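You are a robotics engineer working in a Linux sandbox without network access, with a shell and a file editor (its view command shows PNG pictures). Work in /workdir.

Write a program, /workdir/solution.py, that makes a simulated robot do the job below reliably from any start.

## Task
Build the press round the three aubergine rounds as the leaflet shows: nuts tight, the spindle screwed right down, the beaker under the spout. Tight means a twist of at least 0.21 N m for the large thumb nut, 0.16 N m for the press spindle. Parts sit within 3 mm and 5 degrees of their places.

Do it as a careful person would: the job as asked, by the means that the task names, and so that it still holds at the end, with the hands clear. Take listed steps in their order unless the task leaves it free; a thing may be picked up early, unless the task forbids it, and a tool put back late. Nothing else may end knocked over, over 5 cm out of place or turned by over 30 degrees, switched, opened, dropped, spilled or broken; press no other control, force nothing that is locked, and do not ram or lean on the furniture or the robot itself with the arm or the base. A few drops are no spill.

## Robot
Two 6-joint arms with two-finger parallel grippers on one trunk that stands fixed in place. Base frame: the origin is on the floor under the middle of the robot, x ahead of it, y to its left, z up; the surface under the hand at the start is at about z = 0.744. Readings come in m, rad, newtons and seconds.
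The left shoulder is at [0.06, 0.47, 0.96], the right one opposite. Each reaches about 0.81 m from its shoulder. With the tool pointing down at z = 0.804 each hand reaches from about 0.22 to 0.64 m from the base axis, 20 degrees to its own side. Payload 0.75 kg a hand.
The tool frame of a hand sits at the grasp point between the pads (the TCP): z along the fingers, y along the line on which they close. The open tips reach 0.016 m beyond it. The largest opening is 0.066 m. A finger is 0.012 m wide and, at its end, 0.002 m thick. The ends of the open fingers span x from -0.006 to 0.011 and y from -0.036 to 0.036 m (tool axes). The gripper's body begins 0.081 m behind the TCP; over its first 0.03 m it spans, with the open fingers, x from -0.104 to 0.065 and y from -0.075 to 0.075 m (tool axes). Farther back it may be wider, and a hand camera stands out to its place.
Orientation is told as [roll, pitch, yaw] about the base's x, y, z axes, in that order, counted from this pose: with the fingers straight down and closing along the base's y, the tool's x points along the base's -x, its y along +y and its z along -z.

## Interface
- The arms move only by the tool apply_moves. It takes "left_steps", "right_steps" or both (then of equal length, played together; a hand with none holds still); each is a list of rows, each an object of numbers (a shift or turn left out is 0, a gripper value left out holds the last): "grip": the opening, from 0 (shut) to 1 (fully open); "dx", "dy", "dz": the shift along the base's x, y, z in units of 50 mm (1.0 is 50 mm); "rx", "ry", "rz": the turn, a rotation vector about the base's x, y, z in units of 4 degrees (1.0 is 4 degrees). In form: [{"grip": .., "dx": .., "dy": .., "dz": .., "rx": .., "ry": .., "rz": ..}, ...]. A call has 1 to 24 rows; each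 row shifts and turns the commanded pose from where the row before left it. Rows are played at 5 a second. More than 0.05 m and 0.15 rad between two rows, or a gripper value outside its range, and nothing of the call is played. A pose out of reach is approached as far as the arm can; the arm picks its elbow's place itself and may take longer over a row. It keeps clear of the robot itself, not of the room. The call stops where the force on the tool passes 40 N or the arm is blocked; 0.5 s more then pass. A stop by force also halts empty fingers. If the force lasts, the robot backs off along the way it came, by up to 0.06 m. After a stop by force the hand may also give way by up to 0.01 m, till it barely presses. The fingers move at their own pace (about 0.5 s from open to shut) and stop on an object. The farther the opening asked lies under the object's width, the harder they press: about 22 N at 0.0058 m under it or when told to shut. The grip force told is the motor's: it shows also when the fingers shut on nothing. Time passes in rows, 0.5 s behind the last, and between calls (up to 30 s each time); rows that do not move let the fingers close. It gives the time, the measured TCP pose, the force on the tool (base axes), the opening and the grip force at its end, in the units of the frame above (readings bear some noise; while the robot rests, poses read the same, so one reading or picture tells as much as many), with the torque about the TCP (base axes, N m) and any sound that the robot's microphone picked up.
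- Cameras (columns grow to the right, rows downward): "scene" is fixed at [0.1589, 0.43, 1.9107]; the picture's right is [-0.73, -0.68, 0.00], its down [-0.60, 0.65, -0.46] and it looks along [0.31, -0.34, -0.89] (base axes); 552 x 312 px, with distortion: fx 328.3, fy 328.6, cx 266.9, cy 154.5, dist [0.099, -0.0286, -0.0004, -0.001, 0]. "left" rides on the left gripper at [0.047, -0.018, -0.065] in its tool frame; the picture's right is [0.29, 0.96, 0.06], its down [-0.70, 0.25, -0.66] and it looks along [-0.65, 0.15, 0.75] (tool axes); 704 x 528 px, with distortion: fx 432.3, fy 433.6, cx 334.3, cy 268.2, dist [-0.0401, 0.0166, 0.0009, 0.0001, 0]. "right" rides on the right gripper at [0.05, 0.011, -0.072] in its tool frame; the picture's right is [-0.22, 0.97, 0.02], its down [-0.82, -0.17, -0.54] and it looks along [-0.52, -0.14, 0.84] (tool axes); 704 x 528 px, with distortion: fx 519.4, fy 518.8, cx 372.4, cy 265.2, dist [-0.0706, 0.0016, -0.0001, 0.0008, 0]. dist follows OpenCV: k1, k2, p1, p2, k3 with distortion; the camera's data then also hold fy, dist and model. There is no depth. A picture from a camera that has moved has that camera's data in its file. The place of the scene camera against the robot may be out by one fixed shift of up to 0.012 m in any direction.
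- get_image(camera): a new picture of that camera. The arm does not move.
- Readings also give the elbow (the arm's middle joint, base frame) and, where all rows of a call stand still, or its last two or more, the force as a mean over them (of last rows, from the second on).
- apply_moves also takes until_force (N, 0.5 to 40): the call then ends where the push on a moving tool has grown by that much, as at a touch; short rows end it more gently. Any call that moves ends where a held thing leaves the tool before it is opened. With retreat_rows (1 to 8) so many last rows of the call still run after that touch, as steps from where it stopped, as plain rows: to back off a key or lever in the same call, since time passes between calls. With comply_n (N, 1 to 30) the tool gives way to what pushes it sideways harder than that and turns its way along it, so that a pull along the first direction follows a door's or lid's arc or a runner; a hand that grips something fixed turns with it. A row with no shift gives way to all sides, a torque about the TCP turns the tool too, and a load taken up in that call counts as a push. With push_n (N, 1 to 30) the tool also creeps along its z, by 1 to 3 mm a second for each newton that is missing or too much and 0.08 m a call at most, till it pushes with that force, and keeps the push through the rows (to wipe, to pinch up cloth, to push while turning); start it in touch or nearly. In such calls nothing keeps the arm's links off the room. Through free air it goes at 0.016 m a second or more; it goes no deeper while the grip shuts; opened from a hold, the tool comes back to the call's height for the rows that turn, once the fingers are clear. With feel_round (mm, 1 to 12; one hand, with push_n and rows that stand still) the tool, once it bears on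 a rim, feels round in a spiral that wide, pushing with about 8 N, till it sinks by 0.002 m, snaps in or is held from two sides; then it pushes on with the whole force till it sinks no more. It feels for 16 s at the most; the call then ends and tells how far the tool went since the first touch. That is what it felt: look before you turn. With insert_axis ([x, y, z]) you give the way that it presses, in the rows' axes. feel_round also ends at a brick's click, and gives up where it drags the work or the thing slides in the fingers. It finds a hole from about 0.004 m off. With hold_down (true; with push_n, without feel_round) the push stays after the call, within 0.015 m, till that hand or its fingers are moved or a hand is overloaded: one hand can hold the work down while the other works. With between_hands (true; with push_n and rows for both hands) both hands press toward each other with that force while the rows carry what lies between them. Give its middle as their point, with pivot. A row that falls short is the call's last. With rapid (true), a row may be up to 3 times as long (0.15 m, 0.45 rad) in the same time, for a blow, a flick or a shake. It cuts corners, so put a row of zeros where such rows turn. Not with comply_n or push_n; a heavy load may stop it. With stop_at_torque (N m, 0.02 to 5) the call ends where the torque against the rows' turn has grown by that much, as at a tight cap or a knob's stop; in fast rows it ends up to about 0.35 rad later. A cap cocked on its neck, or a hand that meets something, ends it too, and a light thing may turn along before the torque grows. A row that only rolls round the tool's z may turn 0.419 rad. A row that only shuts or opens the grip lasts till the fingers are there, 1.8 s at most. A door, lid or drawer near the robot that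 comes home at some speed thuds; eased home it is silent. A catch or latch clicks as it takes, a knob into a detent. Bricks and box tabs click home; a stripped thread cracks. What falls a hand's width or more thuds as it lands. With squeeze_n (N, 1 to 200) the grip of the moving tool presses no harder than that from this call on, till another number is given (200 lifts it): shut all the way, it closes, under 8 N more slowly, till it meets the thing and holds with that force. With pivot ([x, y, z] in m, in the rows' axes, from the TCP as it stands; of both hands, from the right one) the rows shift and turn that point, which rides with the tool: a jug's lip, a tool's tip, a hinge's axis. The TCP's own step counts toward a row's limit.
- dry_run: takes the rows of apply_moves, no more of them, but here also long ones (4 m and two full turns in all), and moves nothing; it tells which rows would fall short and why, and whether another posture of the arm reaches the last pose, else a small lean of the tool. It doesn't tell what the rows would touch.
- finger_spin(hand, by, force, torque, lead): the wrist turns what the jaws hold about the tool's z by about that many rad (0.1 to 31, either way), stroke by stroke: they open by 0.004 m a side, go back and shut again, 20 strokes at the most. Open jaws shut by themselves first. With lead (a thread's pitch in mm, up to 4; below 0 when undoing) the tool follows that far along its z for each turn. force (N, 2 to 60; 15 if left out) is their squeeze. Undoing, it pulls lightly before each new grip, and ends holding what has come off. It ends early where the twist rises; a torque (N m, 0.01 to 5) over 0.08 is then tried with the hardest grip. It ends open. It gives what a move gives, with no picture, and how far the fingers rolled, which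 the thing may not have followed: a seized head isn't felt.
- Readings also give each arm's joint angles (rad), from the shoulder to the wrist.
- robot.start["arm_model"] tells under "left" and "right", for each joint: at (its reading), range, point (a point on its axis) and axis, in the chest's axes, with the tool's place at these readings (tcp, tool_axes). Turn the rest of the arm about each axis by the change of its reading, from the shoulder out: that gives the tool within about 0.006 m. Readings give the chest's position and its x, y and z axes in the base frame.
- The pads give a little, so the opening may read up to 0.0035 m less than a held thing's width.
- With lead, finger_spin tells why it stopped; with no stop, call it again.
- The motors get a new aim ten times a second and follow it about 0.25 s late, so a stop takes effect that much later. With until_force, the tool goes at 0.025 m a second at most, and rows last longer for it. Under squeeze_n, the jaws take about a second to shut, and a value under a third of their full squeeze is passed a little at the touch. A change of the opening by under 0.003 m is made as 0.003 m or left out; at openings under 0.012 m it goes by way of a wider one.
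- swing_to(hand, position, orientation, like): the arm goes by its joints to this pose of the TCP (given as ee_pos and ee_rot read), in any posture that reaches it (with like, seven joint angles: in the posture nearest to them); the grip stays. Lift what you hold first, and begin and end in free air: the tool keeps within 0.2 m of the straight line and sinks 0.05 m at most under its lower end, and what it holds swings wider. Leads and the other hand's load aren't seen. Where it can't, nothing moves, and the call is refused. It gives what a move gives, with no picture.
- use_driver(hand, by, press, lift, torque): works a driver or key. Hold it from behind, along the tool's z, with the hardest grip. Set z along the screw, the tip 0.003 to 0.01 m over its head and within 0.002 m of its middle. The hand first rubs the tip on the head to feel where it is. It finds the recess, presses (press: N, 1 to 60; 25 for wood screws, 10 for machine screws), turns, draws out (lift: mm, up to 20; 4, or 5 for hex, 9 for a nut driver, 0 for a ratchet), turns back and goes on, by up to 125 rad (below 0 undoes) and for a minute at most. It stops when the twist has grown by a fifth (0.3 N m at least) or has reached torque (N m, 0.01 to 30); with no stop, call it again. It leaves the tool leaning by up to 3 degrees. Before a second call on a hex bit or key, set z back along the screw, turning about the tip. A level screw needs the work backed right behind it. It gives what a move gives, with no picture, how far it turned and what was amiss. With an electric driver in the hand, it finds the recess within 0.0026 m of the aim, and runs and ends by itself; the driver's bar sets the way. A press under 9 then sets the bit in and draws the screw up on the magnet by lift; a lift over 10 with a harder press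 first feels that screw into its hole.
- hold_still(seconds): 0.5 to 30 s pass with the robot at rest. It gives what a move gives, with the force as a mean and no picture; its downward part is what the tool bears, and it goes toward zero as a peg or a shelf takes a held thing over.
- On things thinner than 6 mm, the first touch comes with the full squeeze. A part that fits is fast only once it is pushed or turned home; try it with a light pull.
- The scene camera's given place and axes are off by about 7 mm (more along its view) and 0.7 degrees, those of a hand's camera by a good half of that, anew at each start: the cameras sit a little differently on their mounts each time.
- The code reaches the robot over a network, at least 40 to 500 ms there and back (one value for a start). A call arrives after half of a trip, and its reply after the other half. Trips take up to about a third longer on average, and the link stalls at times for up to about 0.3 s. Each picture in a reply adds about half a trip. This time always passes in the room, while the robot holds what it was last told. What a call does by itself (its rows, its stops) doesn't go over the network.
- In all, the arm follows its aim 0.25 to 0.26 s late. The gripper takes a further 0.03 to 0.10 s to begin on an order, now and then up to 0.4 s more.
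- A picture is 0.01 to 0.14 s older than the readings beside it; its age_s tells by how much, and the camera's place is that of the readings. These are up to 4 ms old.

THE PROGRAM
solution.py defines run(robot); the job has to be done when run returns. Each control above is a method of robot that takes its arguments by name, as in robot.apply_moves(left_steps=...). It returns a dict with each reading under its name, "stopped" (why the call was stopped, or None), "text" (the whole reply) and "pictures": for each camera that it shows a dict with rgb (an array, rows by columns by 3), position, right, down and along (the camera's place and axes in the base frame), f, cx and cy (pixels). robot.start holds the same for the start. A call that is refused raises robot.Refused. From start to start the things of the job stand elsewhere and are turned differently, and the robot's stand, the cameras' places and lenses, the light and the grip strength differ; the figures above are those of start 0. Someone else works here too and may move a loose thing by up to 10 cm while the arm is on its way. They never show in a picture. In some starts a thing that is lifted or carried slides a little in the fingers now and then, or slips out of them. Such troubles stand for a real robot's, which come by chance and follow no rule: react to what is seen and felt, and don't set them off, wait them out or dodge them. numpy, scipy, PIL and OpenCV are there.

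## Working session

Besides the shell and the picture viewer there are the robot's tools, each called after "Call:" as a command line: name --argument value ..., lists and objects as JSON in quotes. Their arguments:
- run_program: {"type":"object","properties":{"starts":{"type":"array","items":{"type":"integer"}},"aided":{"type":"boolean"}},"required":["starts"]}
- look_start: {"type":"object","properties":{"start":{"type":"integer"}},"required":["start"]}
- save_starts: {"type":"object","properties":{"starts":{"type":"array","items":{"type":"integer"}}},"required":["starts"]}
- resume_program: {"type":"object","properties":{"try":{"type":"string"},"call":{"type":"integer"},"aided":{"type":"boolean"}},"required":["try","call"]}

Start 0 reads:
clock: 0.0
left_ee_pos: [0.3221, 0.7199, 0.9846]
left_ee_rot: [-0.024, 0.028, 0.0]
left_contact_force: [-0.4, -0.7, -0.4]
left_torque: [-0.01, 0.0, 0.0]
left_opening: 0.066
left_grip_force: 0.1
left_joint angles: [-0.761, 0.063, 0.0, 1.751, -0.002, 1.367, -0.761]
left_elbow: [0.117, 0.5241, 1.256]
right_ee_pos: [0.3279, -0.1336, 0.9956]
right_ee_rot: [-0.01, 0.007, 0.0]
right_contact_force: [0.6, -0.1, 0.6]
right_torque: [-0.02, 0.04, -0.02]
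right_opening: 0.066
right_grip_force: 0.1
right_joint angles: [0.899, 0.262, 0.0, 1.438, 0.0, 1.454, 0.897]
right_elbow: [0.1439, -0.3639, 1.234]
chest position: [0.0, -0.0001, 0.9599]
chest axes: [[1.0, -0.0003, 0.0], [0.0003, 1.0, 0.0], [0.0, 0.0, 1.0]]
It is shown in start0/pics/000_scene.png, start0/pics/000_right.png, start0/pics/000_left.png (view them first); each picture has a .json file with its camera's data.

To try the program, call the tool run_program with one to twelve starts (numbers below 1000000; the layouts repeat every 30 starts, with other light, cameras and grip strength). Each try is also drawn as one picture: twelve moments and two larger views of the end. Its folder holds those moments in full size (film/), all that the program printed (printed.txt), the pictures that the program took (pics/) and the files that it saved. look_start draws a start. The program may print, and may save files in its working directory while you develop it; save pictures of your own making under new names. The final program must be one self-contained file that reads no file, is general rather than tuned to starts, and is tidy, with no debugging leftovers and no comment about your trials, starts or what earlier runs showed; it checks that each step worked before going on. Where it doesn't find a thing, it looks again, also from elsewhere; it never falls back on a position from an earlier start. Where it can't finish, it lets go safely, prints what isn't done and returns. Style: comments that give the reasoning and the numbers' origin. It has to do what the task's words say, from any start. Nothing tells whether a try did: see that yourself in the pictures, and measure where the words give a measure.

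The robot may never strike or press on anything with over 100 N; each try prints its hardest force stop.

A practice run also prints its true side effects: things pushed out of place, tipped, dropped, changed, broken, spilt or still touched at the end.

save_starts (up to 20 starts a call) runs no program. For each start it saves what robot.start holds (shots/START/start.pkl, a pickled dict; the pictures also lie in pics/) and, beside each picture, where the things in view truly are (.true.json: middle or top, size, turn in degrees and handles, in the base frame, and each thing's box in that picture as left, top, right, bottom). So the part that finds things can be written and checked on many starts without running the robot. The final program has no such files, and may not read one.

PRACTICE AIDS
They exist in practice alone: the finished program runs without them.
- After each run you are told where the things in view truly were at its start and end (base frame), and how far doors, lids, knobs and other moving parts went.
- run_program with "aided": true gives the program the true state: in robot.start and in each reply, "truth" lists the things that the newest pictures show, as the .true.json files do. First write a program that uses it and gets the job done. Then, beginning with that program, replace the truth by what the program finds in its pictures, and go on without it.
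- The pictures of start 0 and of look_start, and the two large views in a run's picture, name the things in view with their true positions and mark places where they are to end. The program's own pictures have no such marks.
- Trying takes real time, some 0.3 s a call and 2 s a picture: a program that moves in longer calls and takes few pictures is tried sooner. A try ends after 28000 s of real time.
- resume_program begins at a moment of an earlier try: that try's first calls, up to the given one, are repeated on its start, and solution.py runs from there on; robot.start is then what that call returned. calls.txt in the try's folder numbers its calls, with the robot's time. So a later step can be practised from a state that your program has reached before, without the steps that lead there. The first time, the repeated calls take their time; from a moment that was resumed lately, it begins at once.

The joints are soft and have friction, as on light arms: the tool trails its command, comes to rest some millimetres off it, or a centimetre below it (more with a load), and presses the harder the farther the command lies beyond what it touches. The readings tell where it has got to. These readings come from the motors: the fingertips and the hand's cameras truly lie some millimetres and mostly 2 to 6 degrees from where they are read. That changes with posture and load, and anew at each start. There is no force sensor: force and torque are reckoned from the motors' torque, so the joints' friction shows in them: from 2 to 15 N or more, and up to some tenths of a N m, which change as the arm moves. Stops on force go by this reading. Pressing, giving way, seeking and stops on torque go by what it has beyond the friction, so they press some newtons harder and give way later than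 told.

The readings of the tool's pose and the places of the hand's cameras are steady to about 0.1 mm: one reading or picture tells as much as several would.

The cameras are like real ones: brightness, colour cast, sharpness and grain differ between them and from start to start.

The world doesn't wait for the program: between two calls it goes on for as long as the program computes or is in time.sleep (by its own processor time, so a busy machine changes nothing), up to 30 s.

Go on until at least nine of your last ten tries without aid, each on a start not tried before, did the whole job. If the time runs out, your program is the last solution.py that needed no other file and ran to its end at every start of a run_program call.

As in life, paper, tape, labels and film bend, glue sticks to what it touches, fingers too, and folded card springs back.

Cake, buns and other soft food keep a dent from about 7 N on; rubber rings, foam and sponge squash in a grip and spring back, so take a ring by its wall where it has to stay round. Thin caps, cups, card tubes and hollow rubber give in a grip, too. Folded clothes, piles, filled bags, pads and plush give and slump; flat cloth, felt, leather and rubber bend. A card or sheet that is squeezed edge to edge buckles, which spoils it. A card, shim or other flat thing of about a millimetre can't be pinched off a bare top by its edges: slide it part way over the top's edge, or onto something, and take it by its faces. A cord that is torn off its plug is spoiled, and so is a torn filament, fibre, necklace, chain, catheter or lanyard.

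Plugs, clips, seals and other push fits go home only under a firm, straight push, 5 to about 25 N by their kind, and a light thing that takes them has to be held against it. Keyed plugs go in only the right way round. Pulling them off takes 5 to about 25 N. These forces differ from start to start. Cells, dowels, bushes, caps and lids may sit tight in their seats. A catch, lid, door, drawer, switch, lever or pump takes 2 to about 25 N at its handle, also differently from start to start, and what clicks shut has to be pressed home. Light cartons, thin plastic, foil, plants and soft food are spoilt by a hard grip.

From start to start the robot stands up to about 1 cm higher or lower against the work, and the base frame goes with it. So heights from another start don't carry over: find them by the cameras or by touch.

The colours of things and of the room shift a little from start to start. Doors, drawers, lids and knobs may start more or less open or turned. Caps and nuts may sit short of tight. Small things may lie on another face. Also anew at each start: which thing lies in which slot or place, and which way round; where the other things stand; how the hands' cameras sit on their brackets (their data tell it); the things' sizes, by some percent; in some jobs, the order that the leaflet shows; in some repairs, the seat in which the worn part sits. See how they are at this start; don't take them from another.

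```bash
cd /workdir && ls -laR . | head -50 && cat start0/pics/*.json
```

```text
.:
total 16
drwxr-xr-x  4 agent agent 4096 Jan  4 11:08 .
drwxr-xr-x 22 root  root  4096 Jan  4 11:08 ..
drwxr-xr-x  2 agent agent 4096 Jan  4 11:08 pics
drwxr-xr-x  3 agent agent 4096 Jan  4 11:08 start0

./pics:
total 8
drwxr-xr-x 2 agent agent 4096 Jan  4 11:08 .
drwxr-xr-x 4 agent agent 4096 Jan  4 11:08 ..

./start0:
total 12
drwxr-xr-x 3 agent agent 4096 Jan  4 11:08 .
drwxr-xr-x 4 agent agent 4096 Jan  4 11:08 ..
drwxr-xr-x 2 agent agent 4096 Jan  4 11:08 pics

./start0/pics:
total 1096
drwxr-xr-x 2 agent agent   4096 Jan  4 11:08 .
drwxr-xr-x 3 agent agent   4096 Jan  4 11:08 ..
-rw-r--r-- 1 agent agent    277 Jan  1  1970 000_left.json
-rw-r--r-- 1 agent agent 416269 Jan  1  1970 000_left.png
-rw-r--r-- 1 agent agent    279 Jan  1  1970 000_right.json
-rw-r--r-- 1 agent agent 410284 Jan  1  1970 000_right.png
-rw-r--r-- 1 agent agent    274 Jan  1  1970 000_scene.json
-rw-r--r-- 1 agent agent 269044 Jan  1  1970 000_scene.png
{"position": [0.2767, 0.7038, 1.0521], "right": [-0.2883, 0.9543, -0.0785], "down": [0.7223, 0.2706, 0.6364], "along": [0.6286, 0.1268, -0.7673], "f": 432.3, "cx": 334.3, "cy": 268.2, "fy": 433.6, "dist": [-0.0401, 0.0166, 0.0009, 0.0001, 0], "model": "radial", "age_s": 0.039}{"position": [0.2781, -0.1217, 1.0687], "right": [0.2231, 0.9741, -0.0365], "down": [0.8251, -0.1687, 0.5391], "along": [0.519, -0.1505, -0.8414], "f": 519.4, "cx": 372.4, "cy": 265.2, "fy": 518.8, "dist": [-0.0706, 0.0016, -0.0001, 0.0008, 0], "model": "radial", "age_s": 0.016}{"position": [0.1589, 0.43, 1.9107], "right": [-0.7342, -0.679, 0.0], "down": [-0.6016, 0.6505, -0.4635], "along": [0.3147, -0.3403, -0.8861], "f": 328.3, "cx": 266.9, "cy": 154.5, "fy": 328.6, "dist": [0.099, -0.0286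, -0.0004, -0.001, 0], "model": "radial", "age_s": 0.031}
```

View /workdir/start0/pics/000_scene.png

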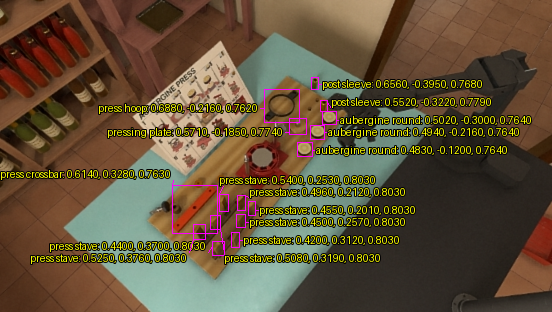

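View /workdir/start0/pics/000_right.png

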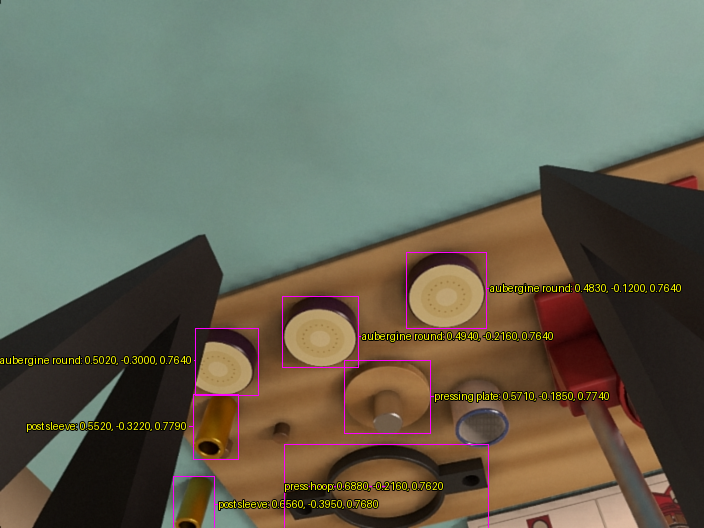

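View /workdir/start0/pics/000_left.png

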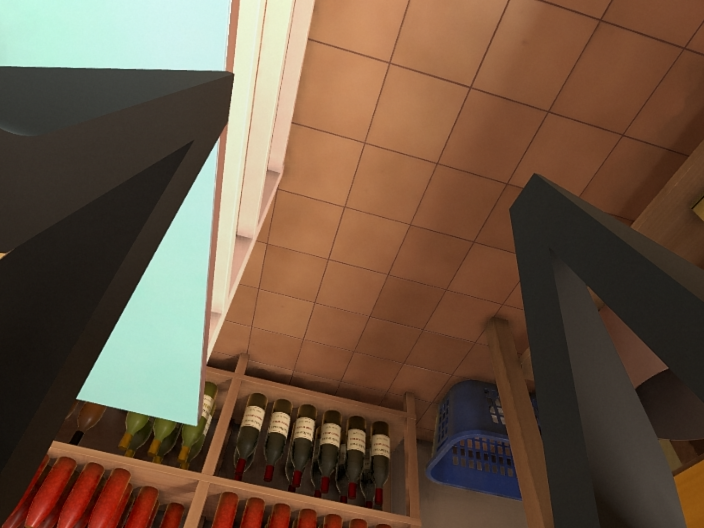

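Call:
save_starts --starts '[0,1,2,3,4,5,6,7,8,9,10,11,12,13,14,15,16,17,18,19]'

```text
shots/0: start.pkl, pics/000_scene.true.json, pics/000_right.true.json, pics/000_left.true.json
shots/1: start.pkl, pics/000_scene.true.json, pics/000_right.true.json, pics/000_left.true.json
shots/2: start.pkl, pics/000_scene.true.json, pics/000_right.true.json, pics/000_left.true.json
shots/3: start.pkl, pics/000_scene.true.json, pics/000_right.true.json, pics/000_left.true.json
shots/4: start.pkl, pics/000_scene.true.json, pics/000_right.true.json, pics/000_left.true.json
shots/5: start.pkl, pics/000_scene.true.json, pics/000_right.true.json, pics/000_left.true.json
shots/6: start.pkl, pics/000_scene.true.json, pics/000_right.true.json, pics/000_left.true.json
shots/7: start.pkl, pics/000_scene.true.json, pics/000_right.true.json, pics/000_left.true.json
shots/8: start.pkl, pics/000_scene.true.json, pics/000_right.true.json, pics/000_left.true.json
shots/9: start.pkl, pics/000_scene.true.json, pics/000_right.true.json, pics/000_left.true.json
shots/10: start.pkl, pics/000_scene.true.json, pics/000_right.true.json, pics/000_left.true.json
shots/11: start.pkl, pics/000_scene.true.json, pics/000_right.true.json, pics/000_left.true.json
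shots/12: start.pkl, pics/000_scene.true.json, pics/000_right.true.json, pics/000_left.true.json
shots/13: start.pkl, pics/000_scene.true.json, pics/000_right.true.json, pics/000_left.true.json
shots/14: start.pkl, pics/000_scene.true.json, pics/000_right.true.json, pics/000_left.true.json
shots/15: start.pkl, pics/000_scene.true.json, pics/000_right.true.json, pics/000_left.true.json
shots/16: start.pkl, pics/000_scene.true.json, pics/000_right.true.json, pics/000_left.true.json
shots/17: start.pkl, pics/000_scene.true.json, pics/000_right.true.json, pics/000_left.true.json
shots/18: start.pkl, pics/000_scene.true.json, pics/000_right.true.json, pics/000_left.true.json
shots/19: start.pkl, pics/000_scene.true.json, pics/000_right.true.json, pics/000_left.true.json
```

Call:
look_start --start 0

```text
clock: 0.0
left_ee_pos: [0.3221, 0.7199, 0.9846]
left_ee_rot: [-0.024, 0.028, 0.0]
left_contact_force: [-0.4, -0.7, -0.4]
left_torque: [-0.01, 0.0, 0.0]
left_opening: 0.066
left_grip_force: 0.1
left_joint angles: [-0.761, 0.063, 0.0, 1.751, -0.002, 1.367, -0.761]
left_elbow: [0.117, 0.5241, 1.256]
right_ee_pos: [0.3279, -0.1336, 0.9956]
right_ee_rot: [-0.01, 0.007, 0.0]
right_contact_force: [0.6, -0.1, 0.6]
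right_torque: [-0.02, 0.04, -0.02]
right_opening: 0.066
right_grip_force: 0.1
right_joint angles: [0.899, 0.262, 0.0, 1.438, 0.0, 1.454, 0.897]
right_elbow: [0.1439, -0.3639, 1.234]
chest position: [0.0, -0.0001, 0.9599]
chest axes: [[1.0, -0.0003, 0.0], [0.0003, 1.0, 0.0], [0.0, 0.0, 1.0]]
pictures: runs/002_start0/pics/000_scene.png, runs/002_start0/pics/000_right.png, runs/002_start0/pics/000_left.png
```

```bash
cd /workdir && ls -R shots/0 && cat shots/0/pics/000_scene.true.json | python3 -m json.tool --compact | head -c 8000; echo; cat shots/0/pics/000_right.true.json; nproc; free -g; python3 -V; pip list 2>/dev/null
```

```text
shots/0:
pics
start.pkl

shots/0/pics:
000_left.json
000_left.png
000_left.true.json
000_right.json
000_right.png
000_right.true.json
000_scene.json
000_scene.png
000_scene.true.json
{"time_s":0.0,"things":[{"name":"aubergine round","centre":[0.483,-0.12,0.764],"size":[0.055,0.055,0.017],"yaw":-15.0,"tilt":0,"foot_top_z":[0.756,0.773],"box":[297,142,312,156]},{"name":"aubergine round","centre":[0.494,-0.216,0.764],"size":[0.055,0.055,0.017],"yaw":-85.0,"tilt":0,"foot_top_z":[0.756,0.773],"box":[310,125,324,139]},{"name":"aubergine round","centre":[0.502,-0.3,0.764],"size":[0.055,0.055,0.017],"yaw":-85.0,"tilt":0,"foot_top_z":[0.756,0.773],"box":[322,111,336,124]},{"name":"post sleeve","centre":[0.552,-0.322,0.779],"size":[0.024,0.024,0.047],"yaw":158.0,"tilt":0,"foot_top_z":[0.756,0.803],"box":[320,100,327,111]},{"name":"post sleeve","centre":[0.656,-0.395,0.768],"size":[0.024,0.024,0.047],"yaw":140.0,"tilt":0,"foot_top_z":[0.744,0.791],"box":[311,77,318,89]},{"name":"press hoop","centre":[0.688,-0.216,0.762],"size":[0.188,0.111,0.013],"yaw":-90.0,"tilt":0,"foot_top_z":[0.756,0.769],"box":[264,89,299,122]},{"name":"press stave","centre":[0.455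,0.201,0.803],"size":[0.024,0.011,0.094],"yaw":95.0,"tilt":0,"foot_top_z":[0.756,0.85],"box":[248,201,255,215]},{"name":"press stave","centre":[0.45,0.257,0.803],"size":[0.024,0.011,0.094],"yaw":95.0,"tilt":0,"foot_top_z":[0.756,0.85],"box":[236,214,245,227]},{"name":"press stave","centre":[0.42,0.312,0.803],"size":[0.024,0.011,0.094],"yaw":110.0,"tilt":0,"foot_top_z":[0.756,0.85],"box":[231,232,239,247]},{"name":"press stave","centre":[0.44,0.37,0.803],"size":[0.024,0.011,0.094],"yaw":-85.0,"tilt":0,"foot_top_z":[0.756,0.85],"box":[212,241,224,255]},{"name":"press stave","centre":[0.496,0.212,0.803],"size":[0.024,0.011,0.094],"yaw":90.0,"tilt":0,"foot_top_z":[0.756,0.85],"box":[237,195,245,210]},{"name":"press stave","centre":[0.54,0.253,0.803],"size":[0.024,0.011,0.094],"yaw":114.0,"tilt":0,"foot_top_z":[0.756,0.85],"box":[219,194,228,211]},{"name":"press stave","centre":[0.508,0.319,0.803],"size":[0.024,0.011,0.094],"yaw":92.0,"tilt":0,"foot_top_z":[0.756,0.85],"box":[210,215,220,229]},{"name":"press stave","centre":[0.525,0.376,0.803],"size":[0.024,0.011,0.094],"yaw":103.0,"tilt":0,"foot_top_z":[0.756,0.85],"box":[193,224,205,239]},{"name":"pressing plate","centre":[0.571,-0.185,0.774],"size":[0.07,0.07,0.038],"yaw":66.0,"tilt":0,"foot_top_z":[0.756,0.793],"box":[289,118,306,134]},{"name":"press crossbar","centre":[0.614,0.328,0.763],"size":[0.194,0.03,0.015],"yaw":-85.0,"tilt":0,"foot_top_z":[0.756,0.771],"box":[172,185,217,233]}]}

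{"time_s": 0.0, "things": [{"name": "aubergine round", "centre": [0.483, -0.12, 0.764], "size": [0.055, 0.055, 0.017], "yaw": -15.0, "tilt": 0, "foot_top_z": [0.756, 0.773], "box": [406, 252, 486, 328]}, {"name": "aubergine round", "centre": [0.494, -0.216, 0.764], "size": [0.055, 0.055, 0.017], "yaw": -85.0, "tilt": 0, "foot_top_z": [0.756, 0.773], "box": [282, 296, 358, 367]}, {"name": "aubergine round", "centre": [0.502, -0.3, 0.764], "size": [0.055, 0.055, 0.017], "yaw": -85.0, "tilt": 0, "foot_top_z": [0.756, 0.773], "box": [195, 328, 258, 395]}, {"name": "post sleeve", "centre": [0.552, -0.322, 0.779], "size": [0.024, 0.024, 0.047], "yaw": 158.0, "tilt": 0, "foot_top_z": [0.756, 0.803], "box": [193, 394, 238, 459]}, {"name": "post sleeve", "centre": [0.656, -0.395, 0.768], "size": [0.024, 0.024, 0.047], "yaw": 140.0, "tilt": 0, "foot_top_z": [0.744, 0.791], "box": [173, 476, 214, 534]}, {"name": "press hoop", "centre": [0.688, -0.216, 0.762], "size": [0.188, 0.111, 0.013], "yaw": -90.0, "tilt": 0, "foot_top_z": [0.756, 0.769], "box": [284, 444, 488, 531]}, {"name": "press stave", "centre": [0.455, 0.201, 0.803], "size": [0.024, 0.011, 0.094], "yaw": 95.0, "tilt": 0, "foot_top_z": [0.756, 0.85]}, {"name": "press stave", "centre": [0.45, 0.257, 0.803], "size": [0.024, 0.011, 0.094], "yaw": 95.0, "tilt": 0, "foot_top_z": [0.756, 0.85]}, {"name": "press stave", "centre": [0.42, 0.312, 0.803], "size": [0.024, 0.011, 0.094], "yaw": 110.0, "tilt": 0, "foot_top_z": [0.756, 0.85]}, {"name": "press stave", "centre": [0.44, 0.37, 0.803], "size": [0.024, 0.011, 0.094], "yaw": -85.0, "tilt": 0, "foot_top_z": [0.756, 0.85]}, {"name": "press stave", "centre": [0.496, 0.212, 0.803], "size": [0.024, 0.011, 0.094], "yaw": 90.0, "tilt": 0, "foot_top_z": [0.756, 0.85]}, {"name": "press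 stave", "centre": [0.54, 0.253, 0.803], "size": [0.024, 0.011, 0.094], "yaw": 114.0, "tilt": 0, "foot_top_z": [0.756, 0.85]}, {"name": "press stave", "centre": [0.508, 0.319, 0.803], "size": [0.024, 0.011, 0.094], "yaw": 92.0, "tilt": 0, "foot_top_z": [0.756, 0.85]}, {"name": "press stave", "centre": [0.525, 0.376, 0.803], "size": [0.024, 0.011, 0.094], "yaw": 103.0, "tilt": 0, "foot_top_z": [0.756, 0.85]}, {"name": "pressing plate", "centre": [0.571, -0.185, 0.774], "size": [0.07, 0.07, 0.038], "yaw": 66.0, "tilt": 0, "foot_top_z": [0.756, 0.793], "box": [344, 360, 430, 433]}, {"name": "press crossbar", "centre": [0.614, 0.328, 0.763], "size": [0.194, 0.03, 0.015], "yaw": -85.0, "tilt": 0, "foot_top_z": [0.756, 0.771]}]}2
               total        used        free      shared  buff/cache   available
Mem:               3           0           3           0           0           3
Swap:              0           0           0
Python 3.13.15
```

```bash
cd /workdir && python3 -c "
import pickle,pprint
d=pickle.load(open('shots/0/start.pkl','rb'))
for k,v in d.items():
    if k=='pictures':
        for c,p in v.items(): print(c,{a:(b if a!='rgb' else b.shape) for a,b in p.items()})
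    else: print(k, v)
"
```

```text
stopped None
text clock: 0.0
left_ee_pos: [0.3221, 0.7199, 0.9846]
left_ee_rot: [-0.024, 0.028, 0.0]
left_contact_force: [-0.4, -0.7, -0.4]
left_torque: [-0.01, 0.0, 0.0]
left_opening: 0.066
left_grip_force: 0.1
left_joint angles: [-0.761, 0.063, 0.0, 1.751, -0.002, 1.367, -0.761]
left_elbow: [0.117, 0.5241, 1.256]
right_ee_pos: [0.3279, -0.1336, 0.9956]
right_ee_rot: [-0.01, 0.007, 0.0]
right_contact_force: [0.6, -0.1, 0.6]
right_torque: [-0.02, 0.04, -0.02]
right_opening: 0.066
right_grip_force: 0.1
right_joint angles: [0.899, 0.262, 0.0, 1.438, 0.0, 1.454, 0.897]
right_elbow: [0.1439, -0.3639, 1.234]
chest position: [0.0, -0.0001, 0.9599]
chest axes: [[1.0, -0.0003, 0.0], [0.0003, 1.0, 0.0], [0.0, 0.0, 1.0]]
clock 0.0
left_ee_pos [0.3221, 0.7199, 0.9846]
left_ee_rot [-0.024, 0.028, 0.0]
left_contact_force [-0.4, -0.7, -0.4]
left_torque [-0.01, 0.0, 0.0]
left_opening 0.066
left_grip_force 0.1
left_joint angles [-0.761, 0.063, 0.0, 1.751, -0.002, 1.367, -0.761]
left_elbow [0.117, 0.5241, 1.256]
right_ee_pos [0.3279, -0.1336, 0.9956]
right_ee_rot [-0.01, 0.007, 0.0]
right_contact_force [0.6, -0.1, 0.6]
right_torque [-0.02, 0.04, -0.02]
right_opening 0.066
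right_grip_force 0.1
right_joint angles [0.899, 0.262, 0.0, 1.438, 0.0, 1.454, 0.897]
right_elbow [0.1439, -0.3639, 1.234]
chest position [0.0, -0.0001, 0.9599]
chest axes [[1.0, -0.0003, 0.0], [0.0003, 1.0, 0.0], [0.0, 0.0, 1.0]]
scene {'position': array([0.1589, 0.43  , 1.9107]), 'right': array([-0.7342, -0.679 ,  0.    ]), 'down': array([-0.6016,  0.6505, -0.4635]), 'along': array([ 0.3147, -0.3403, -0.8861]), 'f': 328.3, 'cx': 266.9, 'cy': 154.5, 'fy': 328.6, 'dist': array([ 0.099 , -0.0286, -0.0004, -0.001 ,  0.    ]), 'model': 'radial', 'age_s': 0.031, 'rgb': (312, 552, 3)}
right {'position': array([ 0.2781, -0.1217,  1.0687]), 'right': array([ 0.2231,  0.9741, -0.0365]), 'down': array([ 0.8251, -0.1687,  0.5391]), 'along': array([ 0.519 , -0.1505, -0.8414]), 'f': 519.4, 'cx': 372.4, 'cy': 265.2, 'fy': 518.8, 'dist': array([-0.0706,  0.0016, -0.0001,  0.0008,  0.    ]), 'model': 'radial', 'age_s': 0.016, 'rgb': (528, 704, 3)}
left {'position': array([0.2767, 0.7038, 1.0521]), 'right': array([-0.2883,  0.9543, -0.0785]), 'down': array([0.7223, 0.2706, 0.6364]), 'along': array([ 0.6286,  0.1268, -0.7673]), 'f': 432.3, 'cx': 334.3, 'cy': 268.2, 'fy': 433.6, 'dist': array([-0.0401,  0.0166,  0.0009,  0.0001,  0.    ]), 'model': 'radial', 'age_s': 0.039, 'rgb': (528, 704, 3)}
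arm_model {'left': {'at': [-0.76044, 0.06213, 0.0, 1.74969, -0.00227, 1.36642, -0.76079], 'range': [[-3.05433, 3.05433], [-1.81514, 1.22173], [0.0, 0.0], [0.03491, 3.10669], [-3.05433, 3.05433], [-1.8326, 2.19911], [-3.05433, 3.05433]], 'point': [[0.06, 0.47, -0.0481], [0.06, 0.47, 0.0], [0.06, 0.47, 0.0], [0.1166, 0.5238, 0.2957], [0.2573, 0.6577, 0.248], [0.3276, 0.7246, 0.2241], [0.3247, 0.7221, 0.1194]], 'axis': [[0.0, 0.0, -1.0], [-0.6893, 0.7245, 0.0], [0.0, 0.0, 0.0], [-0.6893, 0.7245, 0.0], [-0.7035, -0.6694, 0.2388], [-0.6889, 0.7248, 0.0021], [0.0281, 0.0237, 0.9993]], 'slides': [False, False, False, False, False, False, False], 'tcp': [0.3221, 0.7199, 0.0245], 'tool_axes': [[-0.9996, 0.0003, 0.0273], [-0.0003, 0.9997, -0.0237], [-0.0273, -0.0237, -0.9993]]}, 'right': {'at': [0.8985, 0.2625, 0.0, 1.43833, 0.0, 1.45456, 0.89675], 'range': [[-3.05433, 3.05433], [-1.81514, 1.22173], [0.0, 0.0], [0.03491, 3.10669], [-3.05433, 3.05433], [-1.8326, 2.19911], [-3.05433, 3.05433]], 'point': [[0.06, -0.47, -0.048], [0.06, -0.47, 0.0], [0.06, -0.47, 0.0], [0.1443, -0.3641, 0.2743], [0.2678, -0.2089, 0.2483], [0.3296, -0.1314, 0.2354], [0.3287, -0.1325, 0.1306]], 'axis': [[0.0, 0.0, 1.0], [-0.7824, 0.6228, 0.0], [0.0, 0.0, 0.0], [-0.7824, 0.6228, 0.0], [0.6175, 0.7758, -0.1297], [-0.7824, 0.6228, -0.0001], [-0.0085, -0.0108, -0.9999]], 'slides': [False, False, False, False, False, False, False], 'tcp': [0.3279, -0.1335, 0.0356], 'tool_axes': [[-1.0, -0.001, 0.0077], [-0.0011, 0.9999, -0.0108], [-0.0077, -0.0108, -0.9999]]}}
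```

```bash
cd /workdir && mkdir -p tmp && python3 -c "
import cv2,numpy as np
ims=[cv2.imread(f'shots/{i}/pics/000_scene.png') for i in range(12)]
print([i.shape for i in ims])
im=cv2.resize(ims[0][30:290,110:380],None,fx=4,fy=4,interpolation=cv2.INTER_CUBIC)
cv2.imwrite('tmp/a.png',im)
ims=[cv2.resize(i,(552,312)) for i in ims]
cv2.imwrite('tmp/b.png',np.vstack([np.hstack(ims[3*j:3*j+3]) for j in range(4)]))
"
```

```text
[(312, 552, 3), (312, 552, 3), (312, 552, 3), (312, 552, 3), (312, 552, 3), (312, 552, 3), (312, 552, 3), (312, 552, 3), (312, 552, 3), (312, 552, 3), (312, 552, 3), (312, 552, 3)]
```

View /workdir/tmp/a.png

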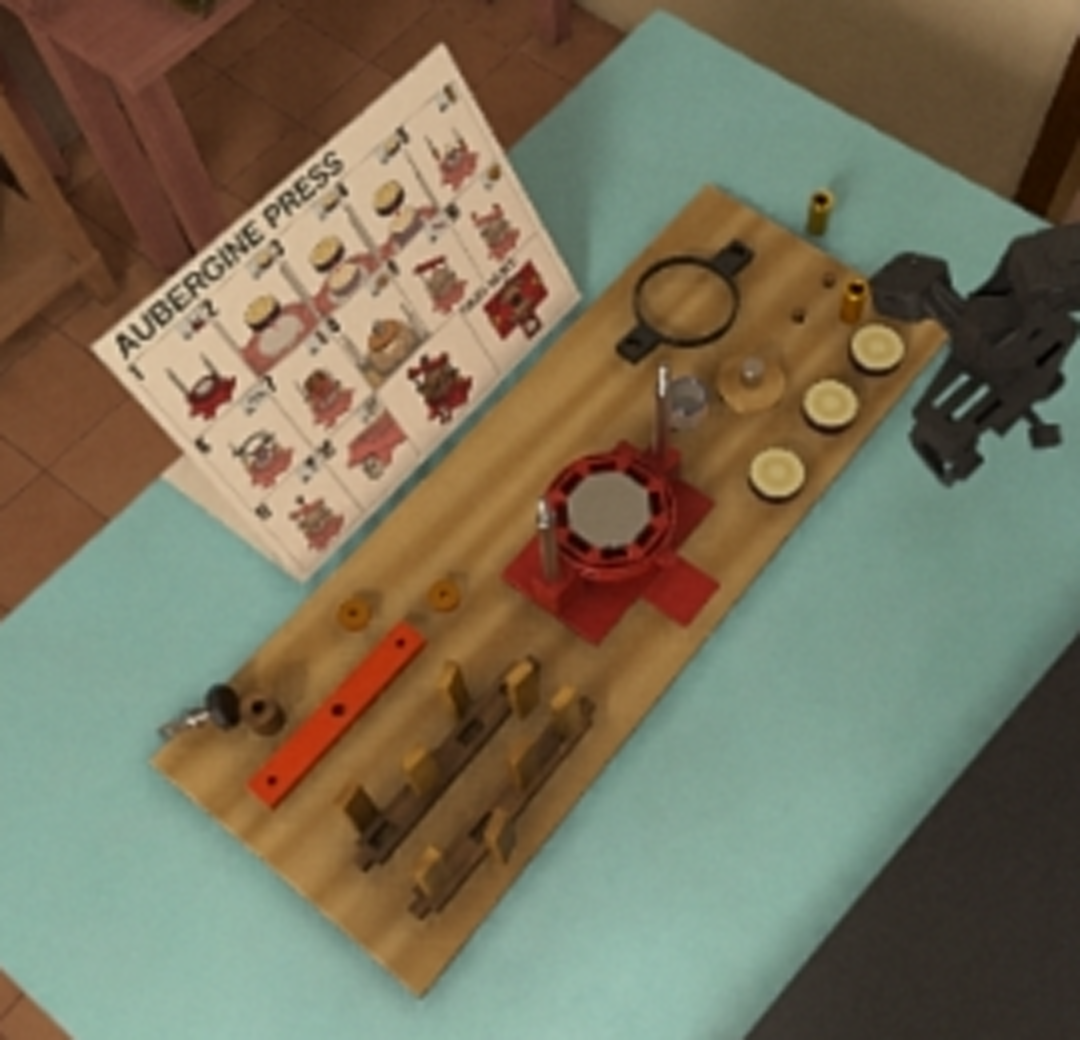

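View /workdir/tmp/b.png

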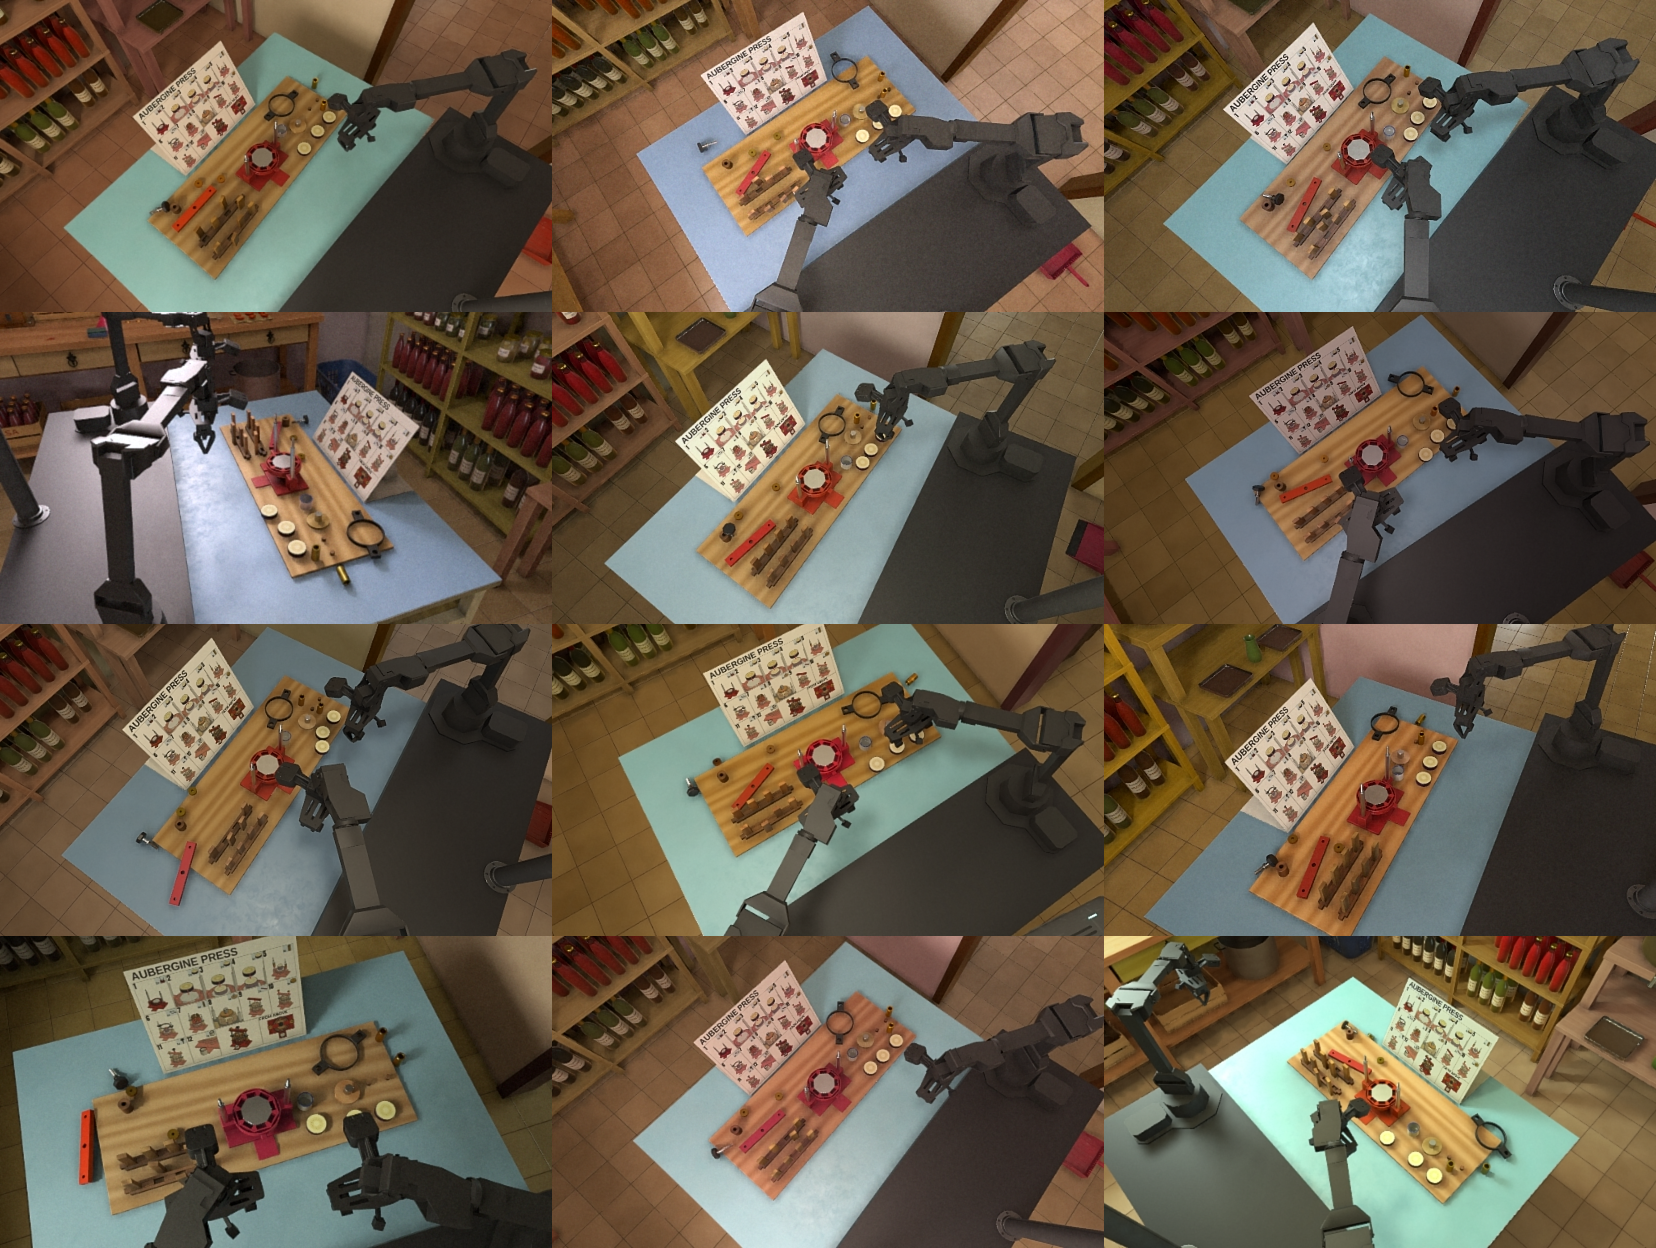

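```bash
cd /workdir && python3 -c "
import json,pickle,numpy as np
for s in range(20):
    d=pickle.load(open(f'shots/{s}/start.pkl','rb'))
    print('==',s,'L',d['left_ee_pos'],'R',d['right_ee_pos'],'cam',d['pictures']['scene']['position'],d['pictures']['scene']['f'],d['pictures']['left']['f'],d['pictures']['right']['f'], d['pictures']['left']['rgb'].shape)
    seen={}
    for c in ['scene','left','right']:
        for t in json.load(open(f'shots/{s}/pics/000_{c}.true.json'))['things']:
            seen[(t['name'],tuple(t['centre']))]=t
    if s<4:
      for k,t in seen.items():
        print('  ',t['name'],t['centre'],t['size'],t['yaw'],t['tilt'],{a:b for a,b in t.items() if a not in('name','centre','size','yaw','tilt','box')})
    else: print(sorted(set(k[0] for k in seen)))
"
```

```text
== 0 L [0.3221, 0.7199, 0.9846] R [0.3279, -0.1336, 0.9956] cam [0.1589 0.43   1.9107] 328.3 432.3 519.4 (528, 704, 3)
   aubergine round [0.483, -0.12, 0.764] [0.055, 0.055, 0.017] -15.0 0 {'foot_top_z': [0.756, 0.773]}
   aubergine round [0.494, -0.216, 0.764] [0.055, 0.055, 0.017] -85.0 0 {'foot_top_z': [0.756, 0.773]}
   aubergine round [0.502, -0.3, 0.764] [0.055, 0.055, 0.017] -85.0 0 {'foot_top_z': [0.756, 0.773]}
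   post sleeve [0.552, -0.322, 0.779] [0.024, 0.024, 0.047] 158.0 0 {'foot_top_z': [0.756, 0.803]}
   post sleeve [0.656, -0.395, 0.768] [0.024, 0.024, 0.047] 140.0 0 {'foot_top_z': [0.744, 0.791]}
   press hoop [0.688, -0.216, 0.762] [0.188, 0.111, 0.013] -90.0 0 {'foot_top_z': [0.756, 0.769]}
   press stave [0.455, 0.201, 0.803] [0.024, 0.011, 0.094] 95.0 0 {'foot_top_z': [0.756, 0.85]}
   press stave [0.45, 0.257, 0.803] [0.024, 0.011, 0.094] 95.0 0 {'foot_top_z': [0.756, 0.85]}
   press stave [0.42, 0.312, 0.803] [0.024, 0.011, 0.094] 110.0 0 {'foot_top_z': [0.756, 0.85]}
   press stave [0.44, 0.37, 0.803] [0.024, 0.011, 0.094] -85.0 0 {'foot_top_z': [0.756, 0.85]}
   press stave [0.496, 0.212, 0.803] [0.024, 0.011, 0.094] 90.0 0 {'foot_top_z': [0.756, 0.85]}
   press stave [0.54, 0.253, 0.803] [0.024, 0.011, 0.094] 114.0 0 {'foot_top_z': [0.756, 0.85]}
   press stave [0.508, 0.319, 0.803] [0.024, 0.011, 0.094] 92.0 0 {'foot_top_z': [0.756, 0.85]}
   press stave [0.525, 0.376, 0.803] [0.024, 0.011, 0.094] 103.0 0 {'foot_top_z': [0.756, 0.85]}
   pressing plate [0.571, -0.185, 0.774] [0.07, 0.07, 0.038] 66.0 0 {'foot_top_z': [0.756, 0.793]}
   press crossbar [0.614, 0.328, 0.763] [0.194, 0.03, 0.015] -85.0 0 {'foot_top_z': [0.756, 0.771]}
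== 1 L [0.3389, 0.1021, 0.9867] R [0.3294, -0.1292, 1.034] cam [0.2527 0.158  1.8336] 281.7 461.5 493.4 (528, 704, 3)
   aubergine round [0.458, -0.177, 0.755] [0.056, 0.056, 0.017] 91.0 0 {'foot_top_z': [0.746, 0.764]}
   aubergine round [0.465, -0.266, 0.755] [0.056, 0.056, 0.017] -87.0 0 {'foot_top_z': [0.746, 0.764]}
   aubergine round [0.47, -0.352, 0.755] [0.056, 0.056, 0.017] -87.0 0 {'foot_top_z': [0.746, 0.764]}
   post sleeve [0.559, -0.358, 0.77] [0.025, 0.025, 0.048] -174.0 0 {'foot_top_z': [0.746, 0.794]}
   post sleeve [0.625, -0.396, 0.77] [0.025, 0.025, 0.048] -147.0 0 {'foot_top_z': [0.746, 0.794]}
   press hoop [0.744, -0.291, 0.753] [0.192, 0.113, 0.013] 177.0 0 {'foot_top_z': [0.746, 0.76]}
   press stave [0.415, 0.164, 0.794] [0.025, 0.012, 0.096] 105.0 0 {'foot_top_z': [0.746, 0.842]}
   press stave [0.413, 0.216, 0.794] [0.025, 0.012, 0.096] 105.0 0 {'foot_top_z': [0.746, 0.842]}
   press stave [0.414, 0.28, 0.794] [0.025, 0.012, 0.096] -86.0 0 {'foot_top_z': [0.746, 0.842]}
   press stave [0.433, 0.334, 0.794] [0.025, 0.012, 0.096] -87.0 0 {'foot_top_z': [0.746, 0.842]}
   press stave [0.507, 0.164, 0.794] [0.025, 0.012, 0.096] 93.0 0 {'foot_top_z': [0.746, 0.842]}
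   press stave [0.504, 0.222, 0.794] [0.025, 0.012, 0.096] 93.0 0 {'foot_top_z': [0.746, 0.842]}
   press stave [0.525, 0.264, 0.794] [0.025, 0.012, 0.096] -81.0 0 {'foot_top_z': [0.746, 0.842]}
   press stave [0.498, 0.337, 0.794] [0.025, 0.012, 0.096] 93.0 0 {'foot_top_z': [0.746, 0.842]}
   pressing plate [0.548, -0.237, 0.766] [0.071, 0.071, 0.038] -42.0 0 {'foot_top_z': [0.746, 0.785]}
   press crossbar [0.573, 0.265, 0.754] [0.198, 0.031, 0.015] 114.0 0 {'foot_top_z': [0.746, 0.762]}
== 2 L [0.3276, 0.135, 1.0079] R [0.3422, -0.0884, 1.0366] cam [0.266  0.308  1.7692] 283.9 508.1 481.1 (528, 704, 3)
   aubergine round [0.47, -0.13, 0.751] [0.058, 0.058, 0.018] -98.0 0 {'foot_top_z': [0.742, 0.76]}
   aubergine round [0.494, -0.204, 0.751] [0.058, 0.058, 0.018] -85.0 0 {'foot_top_z': [0.742, 0.76]}
   aubergine round [0.501, -0.293, 0.751] [0.058, 0.058, 0.018] -85.0 0 {'foot_top_z': [0.742, 0.76]}
   post sleeve [0.661, -0.341, 0.767] [0.026, 0.026, 0.05] -102.0 0 {'foot_top_z': [0.742, 0.792]}
   post sleeve [0.56, -0.355, 0.767] [0.026, 0.026, 0.05] -15.0 0 {'foot_top_z': [0.742, 0.792]}
   press hoop [0.701, -0.196, 0.749] [0.2, 0.118, 0.014] 88.0 0 {'foot_top_z': [0.742, 0.756]}
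   press stave [0.457, 0.239, 0.792] [0.026, 0.012, 0.1] -86.0 0 {'foot_top_z': [0.742, 0.842]}
   press stave [0.452, 0.299, 0.792] [0.026, 0.012, 0.1] 95.0 0 {'foot_top_z': [0.742, 0.842]}
   press stave [0.473, 0.348, 0.792] [0.026, 0.012, 0.1] 82.0 0 {'foot_top_z': [0.742, 0.842]}
   press stave [0.443, 0.419, 0.792] [0.026, 0.012, 0.1] -85.0 0 {'foot_top_z': [0.742, 0.842]}
   press stave [0.525, 0.245, 0.792] [0.026, 0.012, 0.1] 95.0 0 {'foot_top_z': [0.742, 0.842]}
   press stave [0.493, 0.311, 0.792] [0.026, 0.012, 0.1] -100.0 0 {'foot_top_z': [0.742, 0.842]}
   press stave [0.515, 0.364, 0.792] [0.026, 0.012, 0.1] 95.0 0 {'foot_top_z': [0.742, 0.842]}
   press stave [0.511, 0.424, 0.792] [0.026, 0.012, 0.1] 95.0 0 {'foot_top_z': [0.742, 0.842]}
   pressing plate [0.584, -0.204, 0.762] [0.074, 0.074, 0.04] -66.0 0 {'foot_top_z': [0.742, 0.782]}
   press crossbar [0.586, 0.335, 0.75] [0.206, 0.032, 0.016] 108.0 0 {'foot_top_z': [0.742, 0.758]}
== 3 L [0.3105, 0.1717, 1.0806] R [0.278, -0.0831, 1.0487] cam [ 0.2074 -1.0018  1.654 ] 412.0 443.9 527.1 (528, 704, 3)
   aubergine round [0.445, -0.079, 0.75] [0.054, 0.054, 0.017] -20.0 0 {'foot_top_z': [0.742, 0.758]}
   aubergine round [0.475, -0.165, 0.75] [0.054, 0.054, 0.017] -86.0 0 {'foot_top_z': [0.742, 0.758]}
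   aubergine round [0.481, -0.249, 0.75] [0.054, 0.054, 0.017] -86.0 0 {'foot_top_z': [0.742, 0.758]}
   post sleeve [0.522, -0.29, 0.765] [0.024, 0.024, 0.047] 12.0 0 {'foot_top_z': [0.742, 0.788]}
   post sleeve [0.574, -0.366, 0.742] [0.024, 0.024, 0.047] -1.0 90 {'foot_top_z': [0.726, 0.758]}
   press hoop [0.698, -0.244, 0.748] [0.188, 0.111, 0.013] 83.0 0 {'foot_top_z': [0.742, 0.755]}
   press stave [0.445, 0.252, 0.788] [0.024, 0.011, 0.094] 94.0 0 {'foot_top_z': [0.742, 0.835]}
   press stave [0.441, 0.308, 0.788] [0.024, 0.011, 0.094] 94.0 0 {'foot_top_z': [0.742, 0.835]}
   press stave [0.417, 0.342, 0.788] [0.024, 0.011, 0.094] 99.0 0 {'foot_top_z': [0.742, 0.835]}
   press stave [0.433, 0.42, 0.788] [0.024, 0.011, 0.094] -86.0 0 {'foot_top_z': [0.742, 0.835]}
   press stave [0.484, 0.257, 0.788] [0.024, 0.011, 0.094] 88.0 0 {'foot_top_z': [0.742, 0.835]}
   press stave [0.504, 0.313, 0.788] [0.024, 0.011, 0.094] 96.0 0 {'foot_top_z': [0.742, 0.835]}
   press stave [0.5, 0.369, 0.788] [0.024, 0.011, 0.094] 94.0 0 {'foot_top_z': [0.742, 0.835]}
   press stave [0.497, 0.425, 0.788] [0.024, 0.011, 0.094] 94.0 0 {'foot_top_z': [0.742, 0.835]}
   pressing plate [0.58, -0.158, 0.76] [0.069, 0.069, 0.038] 32.0 0 {'foot_top_z': [0.742, 0.779]}
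   press crossbar [0.587, 0.352, 0.749] [0.193, 0.03, 0.015] 68.0 0 {'foot_top_z': [0.742, 0.757]}
== 4 L [0.379, 0.6477, 1.0569] R [0.3406, -0.2424, 1.0573] cam [0.1907 0.3707 1.9123] 351.7 464.2 458.7 (528, 704, 3)
['aubergine round', 'post sleeve', 'press crossbar', 'press hoop', 'press stave', 'pressing plate']
== 5 L [0.2959, 0.1955, 1.1056] R [0.3346, -0.1155, 1.0447] cam [0.2148 0.2127 1.8947] 303.8 507.0 457.3 (528, 704, 3)
['aubergine round', 'post sleeve', 'press crossbar', 'press hoop', 'press stave', 'pressing plate']
== 6 L [0.3134, 0.1661, 1.0498] R [0.3369, -0.1083, 1.0299] cam [0.2725 0.435  1.8264] 330.3 487.1 482.2 (528, 704, 3)
['aubergine round', 'post sleeve', 'press crossbar', 'press hoop', 'press stave', 'pressing plate']
== 7 L [0.2736, 0.0988, 1.0667] R [0.3587, -0.2147, 1.0435] cam [0.0124 0.2259 2.1542] 433.0 471.1 497.4 (528, 704, 3)
['aubergine round', 'post sleeve', 'press crossbar', 'press hoop', 'press stave', 'pressing plate']
== 8 L [0.3418, 0.6998, 1.0354] R [0.3678, -0.1985, 1.026] cam [0.1948 0.655  1.8342] 396.0 498.4 498.6 (528, 704, 3)
['aubergine round', 'post sleeve', 'press crossbar', 'press hoop', 'press stave', 'pressing plate']
== 9 L [0.3236, 0.1452, 1.0594] R [0.2728, -0.0997, 1.0649] cam [0.2391 0.0957 1.8181] 420.2 522.8 440.3 (528, 704, 3)
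['aubergine round', 'post sleeve', 'press crossbar', 'press hoop', 'press stave', 'pressing plate']
== 10 L [0.338, 0.7064, 1.069] R [0.262, -0.1246, 1.0706] cam [0.281  0.2729 1.9575] 316.7 501.9 500.7 (528, 704, 3)
['aubergine round', 'post sleeve', 'press crossbar', 'press hoop', 'press stave', 'pressing plate']
== 11 L [0.3126, 0.7304, 0.9885] R [0.2661, -0.1154, 1.0649] cam [ 0.0205 -0.5856  2.1072] 416.1 533.2 529.2 (528, 704, 3)
['aubergine round', 'post sleeve', 'press crossbar', 'press hoop', 'press stave', 'pressing plate']
== 12 L [0.3152, 0.727, 0.9758] R [0.339, -0.1016, 1.0409] cam [0.2524 0.2265 1.9568] 393.7 411.0 477.1 (528, 704, 3)
['aubergine round', 'post sleeve', 'press crossbar', 'press hoop', 'press stave', 'pressing plate']
== 13 L [0.3428, 0.0888, 1.0247] R [0.4366, -0.2744, 1.0217] cam [0.2621 0.0209 1.8943] 418.9 526.3 493.3 (528, 704, 3)
['aubergine round', 'post sleeve', 'press crossbar', 'press hoop', 'press stave', 'pressing plate']
== 14 L [0.3445, 0.2381, 1.0305] R [0.3463, -0.0711, 0.9961] cam [ 0.273  -0.4914  1.6489] 355.3 522.9 495.8 (528, 704, 3)
['aubergine round', 'post sleeve', 'press crossbar', 'press hoop', 'press stave', 'pressing plate']
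== 15 L [0.307, 0.1777, 1.1025] R [0.3444, -0.081, 0.9859] cam [0.2675 0.1474 1.8112] 346.5 422.5 430.2 (528, 704, 3)
['aubergine round', 'post sleeve', 'press crossbar', 'press hoop', 'press stave', 'pressing plate']
== 16 L [0.4421, 0.2927, 1.0219] R [0.3475, -0.0648, 0.9885] cam [ 0.2861 -0.2328  1.8216] 290.2 479.3 461.5 (528, 704, 3)
['aubergine round', 'post sleeve', 'press crossbar', 'press hoop', 'press stave', 'pressing plate']
== 17 L [0.3326, 0.1219, 1.0421] R [0.3334, -0.1207, 1.0505] cam [0.2181 0.7722 1.495 ] 347.9 453.1 456.8 (528, 704, 3)
['aubergine round', 'post sleeve', 'press crossbar', 'press hoop', 'press stave', 'pressing plate']
== 18 L [0.3315, 0.2548, 1.0464] R [0.3462, -0.0725, 0.9973] cam [0.2842 0.2289 1.8564] 320.2 433.7 485.5 (528, 704, 3)
['aubergine round', 'post sleeve', 'press crossbar', 'press hoop', 'press stave', 'pressing plate']
== 19 L [0.3578, 0.2174, 1.0686] R [0.3412, -0.0927, 0.984] cam [ 0.0278 -0.6866  1.9403] 420.2 484.0 495.4 (528, 704, 3)
['aubergine round', 'post sleeve', 'press crossbar', 'press hoop', 'press stave', 'pressing plate']
```

Call:
save_starts --starts '[20,21,22,23,24,25,26,27,28,29]'

```text
shots/20: start.pkl, pics/000_scene.true.json, pics/000_right.true.json, pics/000_left.true.json
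shots/21: start.pkl, pics/000_scene.true.json, pics/000_right.true.json, pics/000_left.true.json
shots/22: start.pkl, pics/000_scene.true.json, pics/000_right.true.json, pics/000_left.true.json
shots/23: start.pkl, pics/000_scene.true.json, pics/000_right.true.json, pics/000_left.true.json
shots/24: start.pkl, pics/000_scene.true.json, pics/000_right.true.json, pics/000_left.true.json
shots/25: start.pkl, pics/000_scene.true.json, pics/000_right.true.json, pics/000_left.true.json
shots/26: start.pkl, pics/000_scene.true.json, pics/000_right.true.json, pics/000_left.true.json
shots/27: start.pkl, pics/000_scene.true.json, pics/000_right.true.json, pics/000_left.true.json
shots/28: start.pkl, pics/000_scene.true.json, pics/000_right.true.json, pics/000_left.true.json
shots/29: start.pkl, pics/000_scene.true.json, pics/000_right.true.json, pics/000_left.true.json
```

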